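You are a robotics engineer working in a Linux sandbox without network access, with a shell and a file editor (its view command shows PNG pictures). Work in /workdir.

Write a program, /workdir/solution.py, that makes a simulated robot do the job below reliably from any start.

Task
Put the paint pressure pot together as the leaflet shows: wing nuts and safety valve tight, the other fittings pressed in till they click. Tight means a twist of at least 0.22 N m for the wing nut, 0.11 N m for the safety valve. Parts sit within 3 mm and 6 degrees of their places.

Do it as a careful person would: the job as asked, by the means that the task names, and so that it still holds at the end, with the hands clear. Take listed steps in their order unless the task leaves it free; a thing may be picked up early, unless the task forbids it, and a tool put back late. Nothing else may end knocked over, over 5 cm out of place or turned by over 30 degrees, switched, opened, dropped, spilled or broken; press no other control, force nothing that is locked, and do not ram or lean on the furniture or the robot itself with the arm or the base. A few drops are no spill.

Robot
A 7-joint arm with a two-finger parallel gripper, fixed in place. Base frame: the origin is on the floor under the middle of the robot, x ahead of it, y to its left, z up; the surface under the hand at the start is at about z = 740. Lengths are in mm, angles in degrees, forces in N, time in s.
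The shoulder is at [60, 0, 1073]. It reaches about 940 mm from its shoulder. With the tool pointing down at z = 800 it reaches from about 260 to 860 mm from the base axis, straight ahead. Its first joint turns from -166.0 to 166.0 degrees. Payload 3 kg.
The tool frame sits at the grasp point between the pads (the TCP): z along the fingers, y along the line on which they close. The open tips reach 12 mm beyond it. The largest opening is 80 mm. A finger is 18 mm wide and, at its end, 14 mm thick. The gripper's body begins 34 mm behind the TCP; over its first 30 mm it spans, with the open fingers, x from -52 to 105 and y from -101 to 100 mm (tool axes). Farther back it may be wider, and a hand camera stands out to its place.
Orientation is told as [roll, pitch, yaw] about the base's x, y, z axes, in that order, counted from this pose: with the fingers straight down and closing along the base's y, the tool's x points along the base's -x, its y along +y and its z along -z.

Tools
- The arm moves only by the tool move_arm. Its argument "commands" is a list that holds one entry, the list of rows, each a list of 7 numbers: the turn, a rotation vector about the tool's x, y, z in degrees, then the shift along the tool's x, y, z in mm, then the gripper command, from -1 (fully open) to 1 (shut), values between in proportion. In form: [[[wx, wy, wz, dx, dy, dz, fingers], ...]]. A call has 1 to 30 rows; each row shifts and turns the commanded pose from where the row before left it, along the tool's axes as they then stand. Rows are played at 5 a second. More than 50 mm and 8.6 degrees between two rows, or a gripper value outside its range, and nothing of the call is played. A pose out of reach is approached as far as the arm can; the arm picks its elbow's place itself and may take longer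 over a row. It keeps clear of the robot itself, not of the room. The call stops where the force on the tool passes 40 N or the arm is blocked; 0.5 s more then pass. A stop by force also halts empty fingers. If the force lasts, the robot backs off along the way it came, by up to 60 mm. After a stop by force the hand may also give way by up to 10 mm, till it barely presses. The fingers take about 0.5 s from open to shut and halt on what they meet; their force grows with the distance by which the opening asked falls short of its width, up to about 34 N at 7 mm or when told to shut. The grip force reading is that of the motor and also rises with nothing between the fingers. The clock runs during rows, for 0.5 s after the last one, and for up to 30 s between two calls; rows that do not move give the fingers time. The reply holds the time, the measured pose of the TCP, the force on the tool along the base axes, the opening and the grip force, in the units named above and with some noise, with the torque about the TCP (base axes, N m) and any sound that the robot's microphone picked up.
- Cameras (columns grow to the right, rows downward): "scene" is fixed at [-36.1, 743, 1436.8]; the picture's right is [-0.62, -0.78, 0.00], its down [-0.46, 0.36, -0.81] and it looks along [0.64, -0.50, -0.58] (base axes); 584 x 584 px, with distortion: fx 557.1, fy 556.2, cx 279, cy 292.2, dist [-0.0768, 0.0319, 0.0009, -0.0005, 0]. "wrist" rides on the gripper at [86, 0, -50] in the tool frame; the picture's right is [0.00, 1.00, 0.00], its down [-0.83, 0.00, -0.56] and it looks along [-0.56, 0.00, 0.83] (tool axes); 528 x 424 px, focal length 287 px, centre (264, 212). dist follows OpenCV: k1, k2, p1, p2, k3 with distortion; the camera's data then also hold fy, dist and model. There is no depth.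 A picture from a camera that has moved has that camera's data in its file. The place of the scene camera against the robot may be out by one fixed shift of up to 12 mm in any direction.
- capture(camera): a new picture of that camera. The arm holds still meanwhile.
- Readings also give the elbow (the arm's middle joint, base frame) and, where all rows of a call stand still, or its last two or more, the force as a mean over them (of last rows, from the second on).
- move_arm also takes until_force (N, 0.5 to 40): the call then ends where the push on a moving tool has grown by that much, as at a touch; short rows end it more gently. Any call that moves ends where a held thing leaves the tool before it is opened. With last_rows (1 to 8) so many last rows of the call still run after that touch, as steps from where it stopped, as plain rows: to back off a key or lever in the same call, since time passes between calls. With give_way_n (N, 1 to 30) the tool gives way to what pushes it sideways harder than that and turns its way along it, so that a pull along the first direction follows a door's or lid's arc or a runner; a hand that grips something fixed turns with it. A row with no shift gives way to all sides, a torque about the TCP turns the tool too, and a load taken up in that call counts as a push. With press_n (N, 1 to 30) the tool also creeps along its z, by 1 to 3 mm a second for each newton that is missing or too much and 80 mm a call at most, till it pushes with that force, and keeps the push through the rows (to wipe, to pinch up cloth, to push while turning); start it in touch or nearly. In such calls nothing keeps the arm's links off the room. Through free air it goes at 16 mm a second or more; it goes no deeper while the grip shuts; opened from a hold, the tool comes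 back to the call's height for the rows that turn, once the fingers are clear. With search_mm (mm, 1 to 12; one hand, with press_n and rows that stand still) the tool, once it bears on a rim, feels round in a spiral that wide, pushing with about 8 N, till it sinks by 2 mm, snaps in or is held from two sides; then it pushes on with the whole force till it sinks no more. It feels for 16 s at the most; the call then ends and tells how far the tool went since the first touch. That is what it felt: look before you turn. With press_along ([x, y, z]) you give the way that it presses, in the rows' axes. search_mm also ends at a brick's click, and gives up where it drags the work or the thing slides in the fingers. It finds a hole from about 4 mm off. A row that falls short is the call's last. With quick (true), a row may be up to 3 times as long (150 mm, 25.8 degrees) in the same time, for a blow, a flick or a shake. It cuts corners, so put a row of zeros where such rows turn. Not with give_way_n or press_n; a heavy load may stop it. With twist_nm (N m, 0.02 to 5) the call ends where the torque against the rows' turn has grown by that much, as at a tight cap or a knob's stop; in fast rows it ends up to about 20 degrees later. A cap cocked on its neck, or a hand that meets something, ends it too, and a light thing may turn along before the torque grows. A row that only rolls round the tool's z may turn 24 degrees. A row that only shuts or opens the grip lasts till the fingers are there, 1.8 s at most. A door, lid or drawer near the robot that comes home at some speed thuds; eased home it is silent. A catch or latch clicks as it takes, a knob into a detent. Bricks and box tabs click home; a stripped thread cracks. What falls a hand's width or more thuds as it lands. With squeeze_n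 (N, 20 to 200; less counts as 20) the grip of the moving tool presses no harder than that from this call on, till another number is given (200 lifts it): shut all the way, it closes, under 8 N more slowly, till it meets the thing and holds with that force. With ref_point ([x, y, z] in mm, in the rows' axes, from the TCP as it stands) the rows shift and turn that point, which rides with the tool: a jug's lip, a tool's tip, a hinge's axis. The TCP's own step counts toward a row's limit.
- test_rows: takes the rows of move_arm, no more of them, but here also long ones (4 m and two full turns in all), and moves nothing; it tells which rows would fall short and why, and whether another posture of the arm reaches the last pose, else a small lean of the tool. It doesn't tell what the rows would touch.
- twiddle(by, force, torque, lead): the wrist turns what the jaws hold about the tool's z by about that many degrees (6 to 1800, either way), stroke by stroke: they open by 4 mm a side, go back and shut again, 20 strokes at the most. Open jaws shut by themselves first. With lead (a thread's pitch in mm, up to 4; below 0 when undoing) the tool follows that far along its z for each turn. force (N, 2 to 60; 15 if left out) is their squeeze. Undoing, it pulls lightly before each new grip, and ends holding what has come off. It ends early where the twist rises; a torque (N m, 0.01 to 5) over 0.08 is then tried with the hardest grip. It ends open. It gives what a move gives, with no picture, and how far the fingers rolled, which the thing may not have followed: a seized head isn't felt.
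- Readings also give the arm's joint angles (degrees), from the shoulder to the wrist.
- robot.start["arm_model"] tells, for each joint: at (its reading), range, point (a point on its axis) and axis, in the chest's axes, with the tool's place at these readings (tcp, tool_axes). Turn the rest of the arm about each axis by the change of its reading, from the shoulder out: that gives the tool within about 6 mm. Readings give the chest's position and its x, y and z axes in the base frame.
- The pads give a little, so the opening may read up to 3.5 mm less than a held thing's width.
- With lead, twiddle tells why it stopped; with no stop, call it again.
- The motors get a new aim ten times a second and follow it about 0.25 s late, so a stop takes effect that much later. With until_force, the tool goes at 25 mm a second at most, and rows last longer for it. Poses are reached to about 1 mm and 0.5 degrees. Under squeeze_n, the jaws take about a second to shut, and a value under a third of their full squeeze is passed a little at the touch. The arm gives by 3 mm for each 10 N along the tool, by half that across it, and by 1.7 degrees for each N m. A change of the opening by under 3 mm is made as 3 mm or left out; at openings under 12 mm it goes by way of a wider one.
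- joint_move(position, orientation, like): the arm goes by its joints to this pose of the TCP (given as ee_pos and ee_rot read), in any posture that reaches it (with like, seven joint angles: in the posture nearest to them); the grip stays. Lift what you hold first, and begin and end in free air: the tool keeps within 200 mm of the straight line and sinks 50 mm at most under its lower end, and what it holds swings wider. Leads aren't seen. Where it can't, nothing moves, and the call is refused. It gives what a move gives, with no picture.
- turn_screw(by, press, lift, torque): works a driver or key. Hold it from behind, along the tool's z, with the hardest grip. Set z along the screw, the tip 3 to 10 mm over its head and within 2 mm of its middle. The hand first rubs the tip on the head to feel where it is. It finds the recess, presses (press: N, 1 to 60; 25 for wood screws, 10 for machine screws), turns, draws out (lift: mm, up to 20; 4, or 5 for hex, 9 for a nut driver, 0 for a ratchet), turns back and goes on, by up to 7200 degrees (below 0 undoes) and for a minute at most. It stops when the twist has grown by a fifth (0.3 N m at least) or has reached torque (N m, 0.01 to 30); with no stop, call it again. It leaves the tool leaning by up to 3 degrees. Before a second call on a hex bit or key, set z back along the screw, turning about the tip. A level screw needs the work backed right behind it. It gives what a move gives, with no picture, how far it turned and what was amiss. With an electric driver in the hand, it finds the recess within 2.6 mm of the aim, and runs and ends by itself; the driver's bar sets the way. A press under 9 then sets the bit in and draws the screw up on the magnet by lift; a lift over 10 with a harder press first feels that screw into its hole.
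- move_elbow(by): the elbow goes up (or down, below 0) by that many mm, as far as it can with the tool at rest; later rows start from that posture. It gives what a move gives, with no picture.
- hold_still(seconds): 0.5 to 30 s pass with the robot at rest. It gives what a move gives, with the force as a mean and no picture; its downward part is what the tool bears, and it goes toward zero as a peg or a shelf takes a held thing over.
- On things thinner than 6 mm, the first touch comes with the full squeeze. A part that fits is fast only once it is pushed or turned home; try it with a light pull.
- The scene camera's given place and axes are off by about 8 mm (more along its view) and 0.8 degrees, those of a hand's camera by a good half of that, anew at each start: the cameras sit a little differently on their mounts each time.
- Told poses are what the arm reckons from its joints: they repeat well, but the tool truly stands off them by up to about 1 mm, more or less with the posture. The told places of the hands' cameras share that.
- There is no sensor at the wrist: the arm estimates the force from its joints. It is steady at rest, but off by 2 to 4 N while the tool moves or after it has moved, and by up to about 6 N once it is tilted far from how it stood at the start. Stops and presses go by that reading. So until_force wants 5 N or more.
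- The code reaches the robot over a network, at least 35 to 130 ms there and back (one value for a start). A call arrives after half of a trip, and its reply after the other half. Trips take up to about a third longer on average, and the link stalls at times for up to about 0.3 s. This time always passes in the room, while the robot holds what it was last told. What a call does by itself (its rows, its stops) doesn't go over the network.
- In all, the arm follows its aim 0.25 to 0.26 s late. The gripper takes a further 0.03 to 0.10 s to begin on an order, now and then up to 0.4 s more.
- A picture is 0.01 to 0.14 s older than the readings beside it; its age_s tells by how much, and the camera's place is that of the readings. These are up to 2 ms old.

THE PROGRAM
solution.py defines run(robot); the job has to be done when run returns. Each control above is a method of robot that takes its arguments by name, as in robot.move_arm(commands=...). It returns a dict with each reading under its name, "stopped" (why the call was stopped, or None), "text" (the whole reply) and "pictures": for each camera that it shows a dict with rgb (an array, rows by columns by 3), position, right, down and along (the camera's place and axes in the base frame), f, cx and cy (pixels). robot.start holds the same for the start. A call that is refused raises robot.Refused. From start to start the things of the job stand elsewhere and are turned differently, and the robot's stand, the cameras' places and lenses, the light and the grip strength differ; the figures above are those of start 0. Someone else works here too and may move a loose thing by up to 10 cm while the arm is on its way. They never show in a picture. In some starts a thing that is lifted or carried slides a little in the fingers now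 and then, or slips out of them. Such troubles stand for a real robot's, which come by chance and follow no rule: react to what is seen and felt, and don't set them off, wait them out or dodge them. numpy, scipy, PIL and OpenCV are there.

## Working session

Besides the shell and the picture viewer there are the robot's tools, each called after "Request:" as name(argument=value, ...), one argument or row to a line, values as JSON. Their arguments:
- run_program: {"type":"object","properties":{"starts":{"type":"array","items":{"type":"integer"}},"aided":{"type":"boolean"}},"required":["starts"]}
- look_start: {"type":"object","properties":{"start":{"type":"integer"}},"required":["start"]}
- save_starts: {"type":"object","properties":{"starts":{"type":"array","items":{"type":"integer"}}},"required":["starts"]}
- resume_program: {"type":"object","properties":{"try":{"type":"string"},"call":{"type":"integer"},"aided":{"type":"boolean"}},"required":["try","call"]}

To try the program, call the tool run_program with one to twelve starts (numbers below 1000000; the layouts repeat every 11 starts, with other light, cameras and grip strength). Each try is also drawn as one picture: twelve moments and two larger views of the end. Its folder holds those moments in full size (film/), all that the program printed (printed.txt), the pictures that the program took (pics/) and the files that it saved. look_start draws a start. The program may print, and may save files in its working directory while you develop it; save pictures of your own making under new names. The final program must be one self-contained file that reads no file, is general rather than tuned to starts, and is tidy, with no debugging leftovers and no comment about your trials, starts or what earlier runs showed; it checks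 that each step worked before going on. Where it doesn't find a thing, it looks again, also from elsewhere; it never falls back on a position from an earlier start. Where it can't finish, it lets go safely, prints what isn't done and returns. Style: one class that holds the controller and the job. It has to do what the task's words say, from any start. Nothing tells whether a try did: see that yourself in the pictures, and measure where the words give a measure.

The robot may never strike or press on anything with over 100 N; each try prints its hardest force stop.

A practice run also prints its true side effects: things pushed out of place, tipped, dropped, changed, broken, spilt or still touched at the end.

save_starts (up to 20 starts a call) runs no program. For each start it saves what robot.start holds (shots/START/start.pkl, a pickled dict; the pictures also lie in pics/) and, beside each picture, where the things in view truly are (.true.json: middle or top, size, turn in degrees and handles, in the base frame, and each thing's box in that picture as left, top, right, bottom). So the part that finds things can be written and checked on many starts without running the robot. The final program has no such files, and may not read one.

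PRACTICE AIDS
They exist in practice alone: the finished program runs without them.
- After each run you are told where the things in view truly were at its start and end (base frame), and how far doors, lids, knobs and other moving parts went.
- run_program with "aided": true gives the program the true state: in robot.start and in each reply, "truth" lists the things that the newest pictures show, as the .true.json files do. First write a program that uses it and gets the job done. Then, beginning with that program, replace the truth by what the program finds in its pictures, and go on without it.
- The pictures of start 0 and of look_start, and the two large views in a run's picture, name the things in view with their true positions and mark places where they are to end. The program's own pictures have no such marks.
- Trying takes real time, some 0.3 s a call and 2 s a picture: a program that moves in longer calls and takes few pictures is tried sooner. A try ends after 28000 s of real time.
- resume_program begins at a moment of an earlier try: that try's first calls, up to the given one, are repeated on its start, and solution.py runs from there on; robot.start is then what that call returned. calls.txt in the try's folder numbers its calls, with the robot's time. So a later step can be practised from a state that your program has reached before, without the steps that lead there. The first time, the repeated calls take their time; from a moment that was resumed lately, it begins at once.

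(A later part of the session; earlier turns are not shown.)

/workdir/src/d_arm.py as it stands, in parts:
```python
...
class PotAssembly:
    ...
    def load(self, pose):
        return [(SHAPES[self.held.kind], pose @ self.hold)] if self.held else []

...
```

```bash
cd /workdir; cat devtail.py; echo ------; cat devhooks.py; echo -----; echo ----; cat show.sh sum.sh t10.py mock.py; nproc; ls runs | tail -20
```

```text
# ======== DEV TAIL
import pickle, time, os, traceback
np.set_printoptions(precision=1, suppress=True, linewidth=200)
SKIP = ('text', 'time_s', 'ee_pos', 'ee_rot', 'ft_force', 'wrist_torque', 'opening', 'gripper_force', 'joint angles', 'elbow',
        "joints allow a turn about the tool's z of", 'chest position', 'chest axes', 'pictures', 'truth', 'mean force', 'stops so far')
NAMES = dict(pot='pressure pot', liner='pot liner', gasket='lid gasket', lid='pot lid', nut='wing nut', valve='safety valve',
             tube='pickup tube', gauge='pressure gauge', regulator='air regulator', knob='regulator knob')
def desc(T):
    return 'None' if T is None else '%s t%.1f y%.1f' % (T[:3, 3], tilt(T), heading(T[:3, 0]))
class Spy:
    def __init__(s, robot): s.r = robot; s.start = robot.start; s.Refused = robot.Refused; s.n = 0; s.truth = []; s.log = open('moves.txt', 'w')
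    def __getattr__(s, name):
        def call(**k):
            s.n += 1
            l = getattr(s.r, name)(**k); s.last = l
            if l.get('truth') is not None: s.truth = l['truth']
            if 'ee_pos' in l:
                print(s.n, name[:4], len(k['commands'][0]) if 'commands' in k else '', {a: b for a, b in k.items() if a != 'commands'} or '', 't', l['time_s'], l['ee_pos'], l['ee_rot'], 'F', l['ft_force'], 'T', l['wrist_torque'], 'op', l['opening'], l['gripper_force'],
                      np.round(l['joint angles']).astype(int).tolist(), {a: str(b)[:90] for a, b in l.items() if a not in SKIP and b is not None} or '', file=s.log, flush=True)
            else: print(s.n, name, str(l.get('text'))[:150].replace('\n', ' ') if name != 'capture' else '', file=s.log, flush=True)
            return l
        return call
class Dev(PotAssembly):
    depth = 0
    def say(s, *a):
        print('[%d]' % s.robot.n, *a, flush=True); print('#', *a, file=s.robot.log, flush=True)
    def look(s, *a, **k):
        v = super().look(*a, **k); l = s.robot.last
        pickle.dump(dict(l['pictures']['wrist'], pose=(v.tool[:3, 3], v.tool[:3, :3]), opening=s.opening, truth=l.get('truth'), mount=s.mount, board=s.board,
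                         things=[(t.kind, t.pose) for t in [s.pot, *s.parts]], held=s.held and s.held.kind, hold=s.hold), open('v%04d.pkl' % s.robot.n, 'wb'))
        return v
    def err(s, kind, T):
        if T is None: return ''
        P = skin_of(SHAPES[kind]); c = place(T, (P.min(0) + P.max(0)) / 2)
        L = [t for t in s.robot.truth if t['name'] == NAMES[kind]]
        if not L: return ''
        t = min(L, key=lambda t: norm(t['centre'] - c))
        return 'ERR %s (true t%s y%s)' % (c - t['centre'], t['tilt'], t['yaw'])
    def save(s, tag):
        pickle.dump({k: v for k, v in s.__dict__.items() if k != 'robot'}, open('state%04d.pkl' % s.robot.n, 'wb')); s.say('STATE', tag, 't', s.reply['time_s'], 'cpu %.0f' % time.process_time())
exec(open('/workdir/devhooks.py').read())
def run(robot):
    spy = Spy(robot)
    if 'arm_model' in robot.start and robot.start['time_s'] < 0.2: job = Dev(spy)
    else:
        f = open('/workdir/resume.txt').read().strip()
        job = Dev.__new__(Dev); job.__dict__.update(pickle.load(open(f, 'rb'))); job.robot = spy; spy.n = int(f[-8:-4])
    try: job.dev_run()
    except Exception: traceback.print_exc(); print(traceback.format_exc())
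------
import builtins
LOG = open('log.txt', 'w')
def say(s, *a, loud=False):
    line = ' '.join(str(x) for x in ('[%d]' % s.robot.n, *a))
    print(line, file=LOG, flush=True); print('#', line, file=s.robot.log, flush=True)
    if loud: print(line, flush=True)
Dev.say = say
def trace(name, after):
    base = getattr(PotAssembly, name)
    def f(s, *a, **k):
        try: r = base(s, *a, **k)
        except RuntimeError as e:
            if not getattr(e, 'told', 0): s.say('TROUBLE in', name, e, loud=True); e.told = 1
            raise
        s.say(name, *after(s, r, *a)); return r
    setattr(Dev, name, f)
def rel(s, part, T): return (inverse(s.seat_of(part)) @ T)
trace('calibrate', lambda s, r: (desc(s.pot.pose), s.err('pot', s.pot.pose), 'mount', s.mount[:3, 3], turn_of(s.mount).round(2).tolist()))
trace('survey', lambda s, r, *a: ['%s %s;' % (p.kind, None if p.pose is None else (place(inverse(s.board), p.pose[:3, 3]).round().tolist(), round(tilt(p.pose)))) for p in s.parts if not p.placed])
trace('refit', lambda s, r, p, *a: (p.kind, '%.2f' % r[0], desc(r[1])))
trace('hunt', lambda s, r, p, *a: (p.kind, np.round([x[0] for x in r[:6]], 2).tolist()))
trace('locate', lambda s, r, p: (p.kind, r, desc(p.pose), s.err(p.kind, p.pose)))
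trace('plan_grip', lambda s, r, p: (p.kind, s.posture(r[0]), r[1]))
trace('pick', lambda s, r, p: (p.kind, 'op', s.opening, 'hold', s.hold[:3, 3], s.hold[:3, 2].round(2).tolist()))
trace('look_at_hold', lambda s, r, v: ('%.2f' % r, s.hold[:3, 3], swing(-UP, s.hold[:3, 2]), s.err(s.held.kind, v.tool @ s.hold)))
trace('look_at_pot', lambda s, r, v: (desc(s.pot.pose), s.err('pot', s.pot.pose)))
trace('stand_up', lambda s, r, p: (desc(p.pose),))
trace('put_down', lambda s, r: ())
trace('bring', lambda s, r, p: (desc(rel(s, p, s.tool @ s.hold)),))
trace('lower', lambda s, r, p: (desc(rel(s, p, s.tool @ s.hold)), s.reply['ft_force']))
trace('press_home', lambda s, r, p: (desc(rel(s, p, s.tool @ s.hold)), s.reply['ft_force']))
trace('tighten', lambda s, r, p, *a: (p.kind, desc(p.pose), 'torque %.2f turned %.0f' % (r, p.turned)))
trace('inspect', lambda s, r, p: (p.kind, desc(rel(s, p, r[1])), s.err(p.kind, r[1])))
def dev_run(s):
    if s.board is None:
        s.find_board(); s.calibrate(); s.survey(); s.done = 0; s.save('survey')
    for p in s.steps[s.done:STOP]:
        s.persist(s.assemble, p); s.done += 1; s.save(p.kind)
Dev.dev_run = dev_run
STOP = 16
-----
----
#!/bin/sh
# show.sh RUN [from [to]] : compact moves
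awk -v a=${2:-0} -v b=${3:-99999} '{n=$1; if(n=="#"){n=substr($2,2,length($2)-2)}} n+0>=a && n+0<=b' runs/$1/moves.txt | sed -e 's/move //' -e "s/'twist_nm'/tw/" -e "s/'until_force'/uf/" -e 's/\[[-0-9, ]*\] *\({\|$\)/\1/' -e 's/stopped in //' -e "s/'stopped': //" | cut -c1-${W:-185}
#!/bin/sh
for r in "$@"; do echo "== $r"; grep 'TROUBLE\|inspect\|tighten\|put_down\|locate.*False\|survey ' $r/log.txt | grep -v STATE | sed -e 's/ (true.*//' -e 's/  */ /g' | cut -c1-${W:-130}; done
from dv import *
ims=[];lab=[]
for a in sys.argv[1:]:
    r,n=a.split(':'); v=lv(f'runs/{r}/v{int(n):04d}.pkl'); p=v.p
    th=[(SHAPES[k],T) for k,T in p['things'] if T is not None and k!=p['held']]
    if p['held']: th.append((SHAPES[p['held']],v.tool@p['hold']))
    ims.append(overlay(v,th,1.0)); lab.append(a)
sheet(ims,3,labels=lab)
"""planning only: can every part be taken and seated in every layout?"""
import glob,pickle,sys,time
exec(compile(''.join(open(f).read() for f in sorted(glob.glob('/workdir/src/[a-f]_*.py'))),'solution.py','exec'))
np.set_printoptions(precision=0,suppress=True,linewidth=170)
import truth as TR
NAMES = dict(pot='pressure pot', liner='pot liner', gasket='lid gasket', lid='pot lid', nut='wing nut', valve='safety valve',
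             tube='pickup tube', gauge='pressure gauge', regulator='air regulator', knob='regulator knob')
def truepose(kind,t):
    P=skin_of(SHAPES[kind]); m=(P.min(0)+P.max(0))/2
    R=frame(yaw=t['yaw']+(0 if kind=='nut' else 90),roll=t['tilt'] if kind=='nut' else 0)
    return shifted(R,np.array(t['centre'])-R[:3,:3]@m)
class R: Refused=KeyError
def job(n):
    r=R(); r.start=pickle.load(open(f'shots/{n}/start.pkl','rb')); s=PotAssembly(r)
    c,yaw,_=TR.board(n); s.board=s.pot.pose=frame(*c,752,yaw); T=TR.layout(n); nuts=[t for t in T if t['name']=='wing nut']
    for p in s.parts:
        if p.kind in HOLDERS: p.pose=s.board@frame(*HOLDERS[p.kind])
        else:
            L=[nuts.pop()] if p.kind=='nut' and nuts else [t for t in T if t['name']==NAMES[p.kind] and p.kind!='nut']
            p.pose=truepose(p.kind,L[0]) if L else None
    return s
if __name__=='__main__':
  for n in map(int,sys.argv[1:]):
    s=job(n); out=[]
    for p in s.parts:
        if p.pose is None: out.append(p.kind+' ?'); continue
        t0=time.time()
        try:
            tool,w=s.plan_grip(p); txt='%s l%.0f'%(p.kind,norm(s.posture(tool)[3:6]))
            if tilt(p.pose)>45:
                h=inverse(tool)@p.pose; txt+=' direct' if h[0,2]>0.8 and place(h,(0,0,12))[0]<0 else ' RELAY'
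                p.pose=s.board@frame(-110,240,0,30); tool,w=s.plan_grip(p); txt+=' l%.0f'%norm(s.posture(tool)[3:6])
            st=s.plan_seat(p,inverse(tool)@p.pose); txt+=' tw%.0f'%s.posture(st)[6]
        except RuntimeError as e: txt='FAIL '+str(e)
        if time.time()-t0>2: txt+=' %.0fs'%(time.time()-t0)
        out.append(txt); p.pose=s.seat_of(p); p.placed=True
    print(n,'; '.join(out),flush=True)
2
019_start7
019_start9
020_start0
021_start0
022_start0
023_start0
024_start0
025_start0
026_start32
026_start41
027_start41
027_start44
027_start45
027_start47
027_start50
027_start51
027_start53
027_start55
027_start56
027_start58
```

View /workdir/start0/pics/000_scene.png

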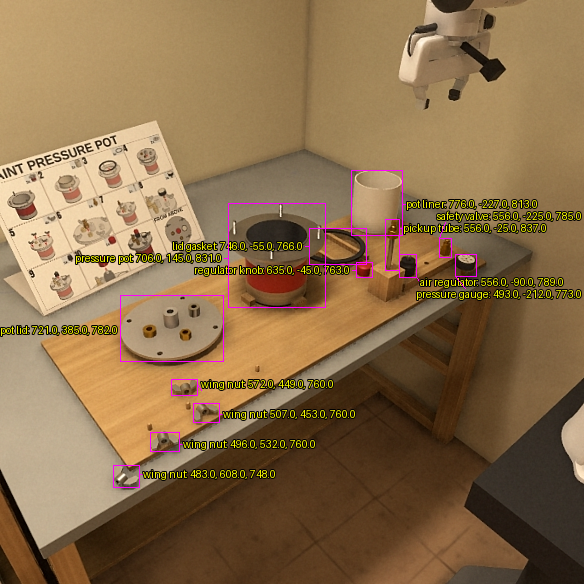

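```bash
cd /workdir; cat dv.py; cat truth.py; ./sum.sh runs/026_start32 runs/026_start41; ls runs/027_start45; W=200 ./show.sh 027_start45 | tail -40
```

```text
"""dev helpers on top of the src parts"""
import glob,pickle,sys,json
for f in sorted(glob.glob('/workdir/src/[a-c]_*.py')): exec(compile(open(f).read(),f,'exec'))
np.set_printoptions(precision=2,suppress=True,linewidth=170)
D0=np.array([3.37,-2.42,-4.42,-0.05,0.27,-0.21])
def mount(d): return shifted(turned(np.eye(4),d[3:]),d[:3])
def pk(f,d=D0):
    p=pickle.load(open(f,'rb')); v=make_view(p); v.pose=v.told@mount(d); v.name=f.split('/')[-1]
    v.tool=np.eye(4); v.tool[:3,3],v.tool[:3,:3]=p['pose']; v.opening=p.get('opening',80); v.truth=p.get('truth'); return v
def overlay(v,things,sc=2,crop=None,flip=True):
    im=cv2.resize((255*(v.rgb[...,::-1]/255.)**.7).astype(np.uint8),None,fx=sc,fy=sc,interpolation=cv2.INTER_CUBIC)
    for i,(sh,T) in enumerate(things):
        P,N,_=contour(v,sh,T,[t for j,t in enumerate(things) if j!=i],gap=3)
        if len(P)<2: continue
        uv=project(v,P)[0]; m,c=nearest_edges(v,uv,N,1.5); g=c*np.exp(-.5*(m/.9)**2)
        for u,k in zip(uv,g): cv2.circle(im,tuple(np.clip(((u+.5)*sc-.5)*16,-1e5,1e5).astype(int).tolist()),11,(0,255,0) if k>.4 else (255,0,255),-1,cv2.LINE_AA,4)
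    if crop is not None:
        c=((project(v,np.array(crop[0],float))[0])*sc).astype(int); h=crop[1]
        im=cv2.copyMakeBorder(im,h,h,h,h,cv2.BORDER_CONSTANT); c=np.clip(c,0,v.size*sc).astype(int); im=im[c[1]:c[1]+2*h,c[0]:c[0]+2*h]
    return np.ascontiguousarray(im[::-1,::-1]) if flip and v.size[0]!=v.size[1] else im
def sheet(ims,cols,out='/tmp/m.png',labels=None):
    ims=list(ims)
    for im,l in zip(ims,labels or []): cv2.putText(im,str(l),(3,13),0,.45,(255,255,0),1,cv2.LINE_AA)
    while len(ims)%cols: ims.append(ims[0]*0)
    cv2.imwrite(out,np.vstack([np.hstack(ims[i:i+cols]) for i in range(0,len(ims),cols)]))
def desc(T): return '%s tilt %.1f yaw %.1f'%(T[:3,3].round(1),tilt(T),heading(T[:3,0]))
NAMES = dict(pot='pressure pot', liner='pot liner', gasket='lid gasket', lid='pot lid', nut='wing nut', valve='safety valve',
             tube='pickup tube', gauge='pressure gauge', regulator='air regulator', knob='regulator knob')
def lv(f,mount=None):
    p=pickle.load(open(f,'rb')); v=make_view(p); v.p=p; v.pose=v.told@(p['mount'] if mount is None else mount); v.name=f.split('/')[-2][4:]+'/'+f[-8:-4]; v.n=int(f[-8:-4])
    v.tool=np.eye(4); v.tool[:3,3],v.tool[:3,:3]=p['pose']; v.opening=p['opening']; v.truth=p['truth'] or []
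    v.screens=[(fingers(round(v.opening)-2),v.tool),(PALM[:1],v.tool)]; return v
def dataset(run):
    fs=sorted(glob.glob(run+'/v0*.pkl')); last=pickle.load(open(fs[-1],'rb'))
    return [lv(f,last['mount']) for f in fs],last['board']
def truepose(kind,t):
    P=skin_of(SHAPES[kind]); m=(P.min(0)+P.max(0))/2
    R=frame(yaw=t['yaw']+(0 if kind=='nut' else 90),roll=t['tilt'] if kind=='nut' else 0)
    return shifted(R,np.array(t['centre'])-R[:3,:3]@m)
def plain(v,c,h,sc):
    return overlay(v,[],sc,(c,h))
import json,glob,numpy as np
def layout(n):
    """all things of a layout, merged over saved starts"""
    out=[]
    for k in range(n%11,31,11):
        for f in glob.glob(f'/workdir/shots/{k}/pics/*.true.json'):
            for t in json.load(open(f))['things']:
                if not any(o['name']==t['name'] and np.linalg.norm(np.subtract(o['centre'],t['centre']))<8 for o in out): out.append(t)
    return out
def board(n):
    T=layout(n); l=[t for t in T if t['name']=='pot lid'][0]; a=np.radians(l['yaw']+90); M=np.array([[np.cos(a),-np.sin(a)],[np.sin(a),np.cos(a)]])
    return np.array(l['centre'][:2])-M@[15,240],l['yaw']+90,M
== runs/026_start32
[24] survey liner ([10.0, -400.0, -0.0], 0); gasket ([41.0, -200.0, 11.0], 0); lid ([15.0, 240.0, 12.0], 0); nut ([-180.0, 406.0, 
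[42] inspect liner [-1.1 -0.7 -0.1] t0.1 y80.2 ERR [-0.4 -0.9 0.1]
[57] inspect gasket [-0.7 0.7 0.1] t0.1 y40.2 ERR [ 0.2 -1.5 0.6]
[72] inspect lid [-1.3 0.3 -0. ] t0.1 y-0.2 ERR [-0.5 -1.2 -0.2]
[141] tighten nut [747. 151.8 893. ] t0.0 y15.1 torque 0.68 turned 2205
[143] inspect nut [ 0.5 0.1 -0.9] t0.1 y19.0 ERR [-0.5 -0.9 -0.7]
[150] TROUBLE in pick the nut slipped out of the fingers
[157] locate nut False [706.8 466.6 761.4] t91.2 y-2.1 ERR [-0.7 -1.5 1.2]
[157] TROUBLE in plan_grip the hand can't get at the nut
[158] TROUBLE in plan_grip the hand can't get at the nut
[159] TROUBLE in plan_grip the hand can't get at the nut
[160] TROUBLE in plan_grip the hand can't get at the nut
== runs/026_start41
[24] survey liner ([51.0, -458.0, -0.0], 11); gasket ([40.0, -200.0, 12.0], 0); lid ([15.0, 240.0, 13.0], 0); nut ([-92.0, 408.0, 
[46] inspect liner [-1.7 0.9 -0.1] t0.3 y100.2 ERR [-0.8 -0.3 0.1]
[61] TROUBLE in lower the gasket doesn't go in
[67] put_down
[67] TROUBLE in bring the gasket can't be fitted as it is held
[82] TROUBLE in bring the gasket slipped out of the fingers
[87] locate gasket False [126.9 484.2 751.1] t0.6 y-0.0 ERR [-1.1 0.1 -0.4]
[87] TROUBLE in plan_grip the hand can't get at the gasket
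[88] TROUBLE in plan_grip the hand can't get at the gasket
calls.txt
film
film.png
log.txt
moves.txt
pics
printed.txt
solution.py
# [0] plan_grip regulator [ 555.3 -140.   793.     2.8   -2.8    0.    60.8] 55.5
1 27  t 6.7 [555.1, -140.0, 818.3] [0.2, -4.1, 44.8] F [1.0, 1.7, 2.3] T [-0.33, 0.04, -0.14] op 56.0 0.0 
2 6 {uf: 9} t 8.4 [554.4, -140.0, 793.1] [-0.3, -4.0, 45.3] F [0.6, 0.4, 1.7] T [-0.31, -0.08, -0.11] op 56.0 0.0 
3 1  t 10.0 [554.5, -140.1, 793.3] [-0.3, -4.0, 45.4] F [0.8, 0.3, 0.8] T [-0.42, -0.05, -0.14] op 35.0 42.4 
4 2  t 10.9 [554.6, -139.9, 813.4] [-0.3, -4.0, 45.4] F [0.7, -0.1, -2.5] T [-0.18, -0.05, -0.29] op 35.0 41.7 
5 2  t 11.9 [554.6, -139.9, 842.5] [-0.2, -4.0, 45.3] F [-0.5, -1.2, -0.1] T [-0.13, -0.03, -0.47] op 35.0 42.2 
6 2  t 12.9 [555.1, -140.2, 873.7] [-0.2, -4.0, 45.3] F [1.3, -0.1, 0.5] T [-0.27, -0.11, -0.37] op 35.0 42.0 
7 5  t 14.5 [554.2, -139.6, 1009.6] [-0.2, -4.0, 45.4] F [1.5, 1.8, 0.3] T [-0.36, -0.06, -0.17] op 35.0 42.0 
8 6  t 16.3 [645.7, 0.8, 1010.1] [-0.4, -3.9, 45.6] F [-0.7, 1.3, 0.3] T [-0.44, -0.17, -0.21] op 35.0 42.1 
9 6  t 18.1 [553.4, -139.9, 1010.2] [-0.5, -4.0, 45.2] F [-0.1, 3.1, 0.7] T [-0.44, -0.1, -0.13] op 35.0 42.1 
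10 capture 
11 8  t 20.4 [555.0, -139.7, 812.7] [-0.2, -3.8, 45.2] F [-1.4, -0.6, 2.0] T [-0.17, -0.09, -0.06] op 35.0 41.8 
12 4 {uf: 9} t 21.8 [554.7, -140.1, 793.8] [-0.2, -4.3, 45.7] F [0.8, 1.6, 2.5] T [-0.44, -0.02, -0.21] op 35.0 41.8 
13 1  t 22.8 [554.7, -140.3, 793.2] [-0.1, -4.3, 45.7] F [0.3, 1.8, 3.4] T [-0.42, -0.01, -0.17] op 55.0 0.0 
14 2  t 23.8 [554.2, -139.5, 822.9] [-0.1, -4.3, 45.7] F [0.4, 2.4, -1.0] T [-0.55, -0.11, -0.34] op 55.0 0.0 
# [14] plan_grip valve [ 555.3 -275.   786.4    0.    -0.     0.    59. ] 42.5
15 9  t 26.3 [554.8, -275.6, 812.3] [-0.2, 0.1, 29.8] F [-1.1, -0.9, 1.2] T [-0.29, -0.41, -0.23] op 42.1 0.0 
16 6 {uf: 9} t 28.1 [555.1, -275.0, 786.8] [-0.2, 0.0, 29.8] F [0.2, 0.9, 1.9] T [-0.45, -0.25, -0.11] op 42.1 0.1 
17 1  t 29.1 [555.1, -275.0, 786.8] [-0.2, 0.0, 29.8] F [1.8, 0.9, 2.4] T [-0.48, -0.1, -0.12] op 21.0 41.8 
18 2  t 30.1 [555.0, -274.6, 806.3] [-0.2, 0.0, 29.8] F [1.1, 0.8, 1.5] T [-0.36, 0.0, -0.33] op 21.0 41.9 
19 2  t 31.1 [555.7, -275.0, 837.2] [0.2, 0.0, 29.9] F [0.1, 0.1, -0.2] T [-0.29, -0.12, -0.23] op 21.0 41.9 
20 2  t 32.0 [554.6, -275.2, 866.2] [-0.3, 0.0, 29.9] F [-0.5, -1.8, 0.2] T [-0.01, -0.14, -0.13] op 21.0 42.2 
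21 5  t 33.6 [554.8, -275.2, 1010.1] [-0.3, 0.0, 29.9] F [-1.7, -1.4, -0.7] T [-0.07, -0.21, -0.13] op 21.0 41.8 
22 9  t 36.2 [646.1, -52.7, 1010.1] [-0.3, 0.0, 29.9] F [1.3, -1.1, 1.2] T [-0.18, 0.03, -0.08] op 21.0 42.3 
23 9  t 38.6 [553.3, -274.9, 1009.4] [-0.3, -0.1, 29.5] F [1.1, -0.3, 0.2] T [-0.13, 0.12, -0.2] op 21.0 41.8 
24 capture 
25 9  t 41.1 [555.3, -274.8, 806.5] [0.0, -0.1, 29.9] F [0.5, 0.4, -0.6] T [-0.22, -0.09, -0.14] op 21.0 42.0 
26 4 {uf: 9} t 42.5 [555.0, -274.8, 787.1] [0.0, -0.1, 29.9] F [-0.1, 0.6, 0.3] T [-0.41, -0.08, -0.22] op 21.0 41.6 
27 1  t 43.5 [555.1, -274.8, 787.3] [0.0, 0.4, 29.9] F [2.0, 0.1, 3.4] T [-0.29, 0.06, -0.26] op 41.0 0.1 
28 2  t 44.5 [555.0, -274.3, 817.7] [-0.3, 0.3, 29.8] F [-0.2, 1.3, 2.3] T [-0.39, -0.33, -0.33] op 41.0 0.0 
# [28] plan_grip lid [720.3 335.  790.    0.   -0.    0.   48.1] 42
29 25  t 49.6 [719.4, 330.9, 959.5] [-0.1, -0.5, 75.0] F [0.2, 0.8, 1.9] T [-0.24, -0.06, -0.23] op 41.0 0.0 {'out of reach, approached as far as the arm can': 'row 20 (row 20: joint 1 at its end (1 i
30 29 {uf: 9} t 56.1 [720.8, 332.0, 814.0] [-0.4, 0.0, 74.5] F [0.7, 0.6, 3.6] T [-0.23, -0.21, -0.24] op 41.0 0.0 
31 5 {uf: 9} t 56.9 [720.9, 332.0, 814.2] [-0.4, 0.0, 74.5] F [0.8, 0.6, 3.6] T [-0.23, -0.2, -0.24] op 41.0 0.0 {'out of reach, approached as far as the arm can': 'row 1 (row 1: joint 1 at its end (1
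32 1  t 57.9 [720.9, 332.0, 814.1] [-0.4, 0.0, 74.5] F [0.8, 0.5, 3.6] T [-0.22, -0.2, -0.24] op 0.0 25.1 
33 2  t 58.9 [721.0, 331.9, 834.3] [-0.4, 0.0, 74.5] F [0.3, -3.0, 0.1] T [0.05, 0.03, -0.16] op 0.0 25.5 
34 6  t 60.1 [721.2, 331.2, 928.1] [-0.4, 0.0, 74.5] F [0.1, -0.6, -0.2] T [-0.09, -0.17, -0.12] op 0.0 25.2 {'out of reach, approached as far as the arm can': 'row 3 (row 3: joint 1 at its end (1 is 
35 capture 
```

```bash
cd /workdir; grep -v '^#' runs/027_start45/moves.txt | grep -v capture | sed -e 's/ F .* op / op /' | cut -c1-260 | sed -n '1,40p' | awk 'NR%3==1 || NR>24'; cat runs/027_start45/printed.txt | head -20; python3 -c "
import pickle
s=pickle.load(open('shots/1/start.pkl','rb')); print(s['arm_model']); print(s['joint angles'])"
```

```text
1 move 27  t 6.7 [555.1, -140.0, 818.3] [0.2, -4.1, 44.8] op 56.0 0.0 [96, -48, -116, 130, -64, 43, -21] 
4 move 2  t 10.9 [554.6, -139.9, 813.4] [-0.3, -4.0, 45.4] op 35.0 41.7 [96, -48, -117, 130, -65, 42, -20] 
7 move 5  t 14.5 [554.2, -139.6, 1009.6] [-0.2, -4.0, 45.4] op 35.0 42.0 [74, -41, -84, 129, -43, 62, -31] 
11 move 8  t 20.4 [555.0, -139.7, 812.7] [-0.2, -3.8, 45.2] op 35.0 41.8 [98, -47, -119, 130, -63, 41, -21] 
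14 move 2  t 23.8 [554.2, -139.5, 822.9] [-0.1, -4.3, 45.7] op 55.0 0.0 [96, -46, -117, 131, -62, 42, -22] 
17 move 1  t 29.1 [555.1, -275.0, 786.8] [-0.2, 0.0, 29.8] op 21.0 41.8 [96, -52, -126, 118, -62, 46, -20] 
20 move 2  t 32.0 [554.6, -275.2, 866.2] [-0.3, 0.0, 29.9] op 21.0 42.2 [89, -44, -116, 120, -54, 51, -24] 
23 move 9  t 38.6 [553.3, -274.9, 1009.4] [-0.3, -0.1, 29.5] op 21.0 41.8 [76, -35, -97, 118, -39, 64, -32] 
27 move 1  t 43.5 [555.1, -274.8, 787.3] [0.0, 0.4, 29.9] op 41.0 0.1 [97, -51, -126, 118, -62, 46, -20] 
28 move 2  t 44.5 [555.0, -274.3, 817.7] [-0.3, 0.3, 29.8] op 41.0 0.0 [94, -48, -122, 119, -59, 48, -22] 
29 move 25  t 49.6 [719.4, 330.9, 959.5] [-0.1, -0.5, 75.0] op 41.0 0.0 [164, -78, -92, 71, -78, 91, -20] {'out of reach, approached as far as the arm can': 'row 20 (row 20: joint 1 at its end (1 is at the shoulder); short by 3.0 mm and 0.0 degrees'}
30 move 29 {'until_force': 9} t 56.1 [720.8, 332.0, 814.0] [-0.4, 0.0, 74.5] op 41.0 0.0 [164, -95, -92, 72, -94, 87, -19] 
31 move 5 {'until_force': 9} t 56.9 [720.9, 332.0, 814.2] [-0.4, 0.0, 74.5] op 41.0 0.0 [164, -95, -92, 72, -94, 87, -19] {'out of reach, approached as far as the arm can': 'row 1 (row 1: joint 1 at its end (1 is at the shoulder); short by 6.0 mm and 1.0 degre
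32 move 1  t 57.9 [720.9, 332.0, 814.1] [-0.4, 0.0, 74.5] op 0.0 25.1 [164, -95, -92, 72, -94, 87, -19] 
33 move 2  t 58.9 [721.0, 331.9, 834.3] [-0.4, 0.0, 74.5] op 0.0 25.5 [164, -91, -94, 72, -90, 86, -19] 
34 move 6  t 60.1 [721.2, 331.2, 928.1] [-0.4, 0.0, 74.5] op 0.0 25.2 [164, -84, -89, 72, -85, 93, -19] {'out of reach, approached as far as the arm can': 'row 3 (row 3: joint 1 at its end (1 is at the shoulder); short by 6.0 mm and 0.0 degrees)'}
Traceback (most recent call last):
  File "solution.py", line 1258, in run
    try: job.dev_run()
         ~~~~~~~~~~~^^
  File "solution.py", line 1236, in dev_run
    tool, s.width = s.plan_grip(p); s.travel(shifted(tool, UP*25)); s.creep(tool, pace=5); s.set_fingers(0); home = s.tool
                    ~~~~~~~~~~~^^^
  File "solution.py", line 1187, in f
    try: r = base(s, *a, **k)
             ~~~~^^^^^^^^^^^^
  File "solution.py", line 885, in plan_grip
    and (not standing or self.plan_seat(part, inverse(tool) @ part.pose) is not None)):
                         ~~~~~~~~~~~~~~^^^^^^^^^^^^^^^^^^^^^^^^^^^^^^^^^
  File "solution.py", line 847, in plan_seat
    seat = shifted(self.seat_of(part), UP * part.stop)
                   ~~~~~~~~~~~~^^^^^^
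  File "solution.py", line 843, in seat_of
    return self.part(part.on).pose @ frame(*part.seat)
           ~~~~~~~~~~~~~~~~~~~~~~~~^~~~~~~~~~~~~~~~~~~
ValueError: matmul: Input operand 0 does not have enough dimensions (has 0, gufunc core with signature (n?,k),(k,m?)->(n?,m?) requires 1)
{'at': [60.06, -18.85, -0.21, 128.63, -0.07, 70.41, 59.98], 'range': [[-164.0, 164.0], [-99.0, 99.0], [-164.0, 164.0], [6.0, 174.0], [-164.0, 164.0], [-33.0, 179.0], [-209.0, 119.0]], 'point': [[60.0, 0.0, 0.0], [60.0, 0.0, 0.0], [9.0, -88.5, 299.1], [48.3, -21.0, 325.7], [243.7, 315.7, 273.4], [243.7, 315.7, 273.4], [287.7, 391.5, 166.1]], 'axis': [[0.0, 0.0, 1.0], [-0.8665, 0.4991, 0.0], [-0.1612, -0.28, 0.9464], [-0.8648, 0.5021, 0.0012], [0.4722, 0.814, -0.3384], [-0.865, 0.5017, 0.0], [-0.0016, -0.0028, -1.0]], 'slides': [False, False, False, False, False, False, False], 'tcp': [287.5, 391.2, 66.1], 'tool_axes': [[-1.0, 0.0017, 0.0016], [0.0017, 1.0, -0.0029], [-0.0016, -0.0028, -1.0]]}
[60.1, -18.8, -0.2, 128.6, -0.1, 70.4, 60.0]
```

```bash
cd /workdir; for n in 0 1 2 3 4 5 6 7 8 9 10; do python3 -c "
import pickle
s=pickle.load(open('shots/$n/start.pkl','rb')); print($n,s['ee_pos'],s['ee_rot'],s['joint angles'],s['elbow'],s['chest position'])"; done; for r in 019_start1 026_start32 026_start41; do echo $r; grep -v '^#' runs/$r/moves.txt | grep -v capture | python3 -c "
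import sys,re
L=sys.stdin.readlines()
for l in L[::max(1,len(L)//12)]:
    m=re.findall(r'\[[^\]]*\]',l); print(l.split()[0],m[0],m[1],m[4])"; done; grep -c 'out of reach' runs/0{19,23,26}*/moves.txt
```

```text
0 [551.4, -97.1, 1147.2] [0.0, 0.0, 0.0] [-8.8, -10.7, -2.2, 119.3, -0.4, 71.3, -10.8] [82.1, -7.1, 1399.0] [-0.1, -0.1, 1073.1]
1 [287.5, 391.0, 1139.1] [-0.2, 0.1, -0.1] [60.1, -18.8, -0.2, 128.6, -0.1, 70.4, 60.0] [48.1, -21.1, 1399.0] [0.0, -0.0, 1072.9]
2 [436.1, -62.3, 1142.1] [0.0, 0.0, 0.1] [-7.0, -32.1, -2.0, 139.4, -1.1, 72.7, -8.5] [-38.0, 8.9, 1385.0] [0.0, 0.1, 1072.9]
3 [537.3, 71.2, 1092.2] [0.0, 0.0, 0.1] [7.8, -12.0, 0.7, 128.9, 0.2, 63.2, 8.3] [74.9, 3.1, 1398.9] [0.0, 0.0, 1073.1]
4 [390.1, 127.6, 1069.7] [0.0, 0.0, 0.1] [24.8, -34.9, -3.4, 152.1, -2.2, 62.8, 22.9] [-41.0, -52.0, 1378.7] [0.1, -0.2, 1073.1]
5 [488.4, 52.3, 1151.8] [0.0, 0.0, 0.0] [5.8, -23.0, 1.0, 130.6, 0.4, 72.4, 6.6] [12.0, -3.0, 1395.9] [0.1, -0.1, 1072.9]
6 [466.0, 135.0, 1060.3] [0.0, 0.1, 0.1] [-1.1, -21.0, 18.4, 141.4, 7.6, 58.9, 12.2] [20.0, 27.0, 1396.0] [0.0, 0.0, 1073.0]
7 [360.8, -217.6, 1071.4] [0.1, 0.0, 0.0] [-24.9, -31.9, -10.2, 149.3, -6.0, 62.4, -30.8] [-34.9, 28.0, 1383.9] [-0.1, -0.1, 1073.0]
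8 [516.5, 209.9, 1125.0] [0.0, 0.0, 0.0] [24.2, -9.8, 0.5, 121.7, 0.1, 68.2, 24.6] [85.2, 12.2, 1398.2] [0.1, -0.0, 1073.0]
9 [438.3, -207.9, 1087.5] [0.0, 0.0, 0.0] [-1.2, -23.2, -25.4, 138.0, -10.9, 63.5, -19.8] [3.0, -34.0, 1393.0] [-0.1, 0.2, 1073.0]
10 [408.8, -216.5, 1091.2] [0.0, 0.0, 0.1] [-12.4, -26.2, -17.7, 141.0, -8.6, 64.3, -24.7] [-13.2, -9.9, 1390.9] [0.1, 0.1, 1072.9]
019_start1
1 [723.2, 83.8, 1090.9] [0.0, 0.1, 7.3] [31, 23, -29, 87, 11, 73, -7]
5 [712.5, -15.5, 1009.8] [0.2, 0.1, -1.5] [26, 24, -31, 99, 14, 61, -9]
9 [712.4, 93.9, 1029.9] [0.0, -0.4, 97.9] [19, 22, -13, 96, 6, 63, -93]
13 [712.3, 94.2, 960.2] [0.1, -0.2, -171.8] [10, 26, -2, 100, 1, 55, -180]
17 [534.9, -295.6, 999.7] [0.1, -0.3, 0.1] [16, 10, -50, 121, 10, 52, -39]
21 [534.8, 225.1, 1001.1] [0.1, -0.1, -0.2] [41, 1, -15, 128, 0, 50, 25]
25 [627.6, -177.0, 1000.7] [0.1, -0.2, 74.7] [12, 14, -31, 114, 9, 55, -98]
28 [646.7, -34.1, 1000.0] [-0.2, -0.1, 89.7] [19, 12, -23, 115, 6, 54, -97]
32 [645.2, 484.8, 999.5] [-0.1, 0.0, 90.0] [45, 45, -9, 62, 6, 73, -53]
36 [496.3, -149.1, 852.9] [-0.1, 0.1, 18.8] [16, 12, -33, 145, 14, 26, -47]
40 [478.1, 60.5, 829.3] [-0.1, -0.1, 124.4] [38, 10, -27, 152, 15, 20, -127]
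44 [575.7, 354.9, 829.3] [0.1, 0.3, 144.8] [36, 33, -1, 110, 1, 37, -111]
48 [636.8, 457.5, 830.2] [0.1, 0.0, 60.1] [47, 51, -11, 78, 11, 52, -27]
026_start32
1 [795.5, 87.1, 1090.2] [0.0, 0.0, 6.5] [5, 38, 2, 60, -2, 82, 1]
21 [635.0, 224.0, 1000.2] [0.0, -0.1, 0.0] [14, 16, 8, 108, -3, 56, 23]
36 [804.6, 94.6, 1010.9] [0.0, -7.9, 80.0] [-6, 41, 17, 70, -4, 68, -72]
48 [828.1, -174.4, 777.2] [0.2, 0.3, -15.3] [-11, 71, -4, 49, 4, 61, 1]
62 [820.2, 333.5, 789.9] [0.2, -16.1, 59.8] [15, 73, 15, 48, -4, 47, -39]
76 [640.3, 507.6, 804.1] [0.3, -0.1, -132.0] [21, 67, 35, 60, -37, 62, -172]
86 [695.0, 331.1, 781.5] [-0.3, 50.0, 162.4] [38, 49, -9, 96, -89, 31, -49]
98 [678.1, 338.0, 769.3] [-0.1, 0.1, 10.8] [29, 51, 0, 87, 0, 42, 18]
110 [746.4, 152.6, 917.7] [-1.2, -0.2, 61.2] [8, 36, 5, 90, -4, 53, -46]
120 [746.2, 152.2, 913.9] [-0.1, 0.3, 152.7] [-5, 39, 22, 89, -17, 55, -131]
130 [746.8, 152.5, 913.8] [0.1, 0.1, 152.7] [-5, 39, 21, 88, -16, 56, -131]
140 [745.5, 153.2, 913.0] [0.5, -0.1, -20.7] [20, 37, -9, 90, 7, 54, 29]
152 [666.8, 398.8, 824.7] [-0.1, 0.2, 104.4] [23, 50, 14, 81, -14, 50, -64]
026_start41
1 [353.3, 483.2, 1089.8] [0.0, -0.1, 58.7] [42, 2, 17, 113, -1, 65, 0]
11 [357.3, 495.3, 1030.1] [0.2, 0.0, -120.5] [27, 9, 34, 116, -6, 57, -176]
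21 [147.1, 466.0, 999.6] [0.0, 0.0, 45.6] [50, -8, 29, 138, 5, 49, 30]
29 [738.4, 188.1, 887.7] [3.2, 11.1, -29.0] [14, 43, -1, 82, 12, 62, 36]
34 [734.6, 190.5, 890.6] [3.2, 11.1, -28.5] [14, 42, -1, 83, 12, 62, 36]
41 [360.0, 495.7, 995.5] [0.2, 0.2, 115.4] [33, 11, 27, 117, -6, 53, -52]
47 [600.4, 383.1, 877.0] [0.1, 0.1, 90.1] [24, 34, 12, 101, -10, 46, -49]
53 [600.5, 382.6, 796.9] [-0.2, -0.2, 89.7] [25, 42, 11, 100, -12, 38, -47]
60 [432.4, 481.9, 897.6] [-0.3, -3.4, 70.5] [36, 23, 17, 117, -9, 38, -12]
66 [116.8, 571.1, 777.2] [-0.5, -3.1, -170.5] [52, 39, 30, 119, -30, 31, -86]
73 [123.6, 432.7, 803.8] [0.1, 0.2, 174.9] [49, 18, 28, 147, -27, 19, -74]
78 [123.0, 433.0, 764.3] [-0.3, -0.1, 174.9] [55, 25, 20, 145, -36, 14, -67]
84 [128.0, 431.9, 864.9] [-0.3, -0.1, 174.9] [37, 6, 43, 150, -10, 26, -87]
runs/019_start0/moves.txt:0
runs/019_start1/moves.txt:0
runs/019_start10/moves.txt:0
runs/019_start17/moves.txt:0
runs/019_start19/moves.txt:0
runs/019_start2/moves.txt:0
runs/019_start3/moves.txt:0
runs/019_start4/moves.txt:0
runs/019_start5/moves.txt:0
runs/019_start7/moves.txt:0
runs/019_start9/moves.txt:0
runs/023_start0/moves.txt:0
runs/026_start32/moves.txt:0
runs/026_start41/moves.txt:0
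```

```bash
cd /workdir; ls runs | head -20; ls runs/00[1-3]*/ runs/00[1-3]*/pics | head -80; ls pics /tmp/*.png 2>/dev/null | head -30
```

```text
002_start1
004_start0
005_start0
006_start0
007_start0
008_start0
009_start0
010_start0
011_start0
012_start0
013_start0
014_start0
015_start0
016_start0
017_start0
018_start10
019_start0
019_start1
019_start10
019_start17
runs/002_start1/:
pics

runs/002_start1/pics:
000_scene.json
000_scene.png
000_wrist.json
000_wrist.png
/tmp/m.png
/tmp/m2.png

pics:
a.png
b.png
c.png
d.png
l.png
sc_a.png
sc_b.png
wr.png
```

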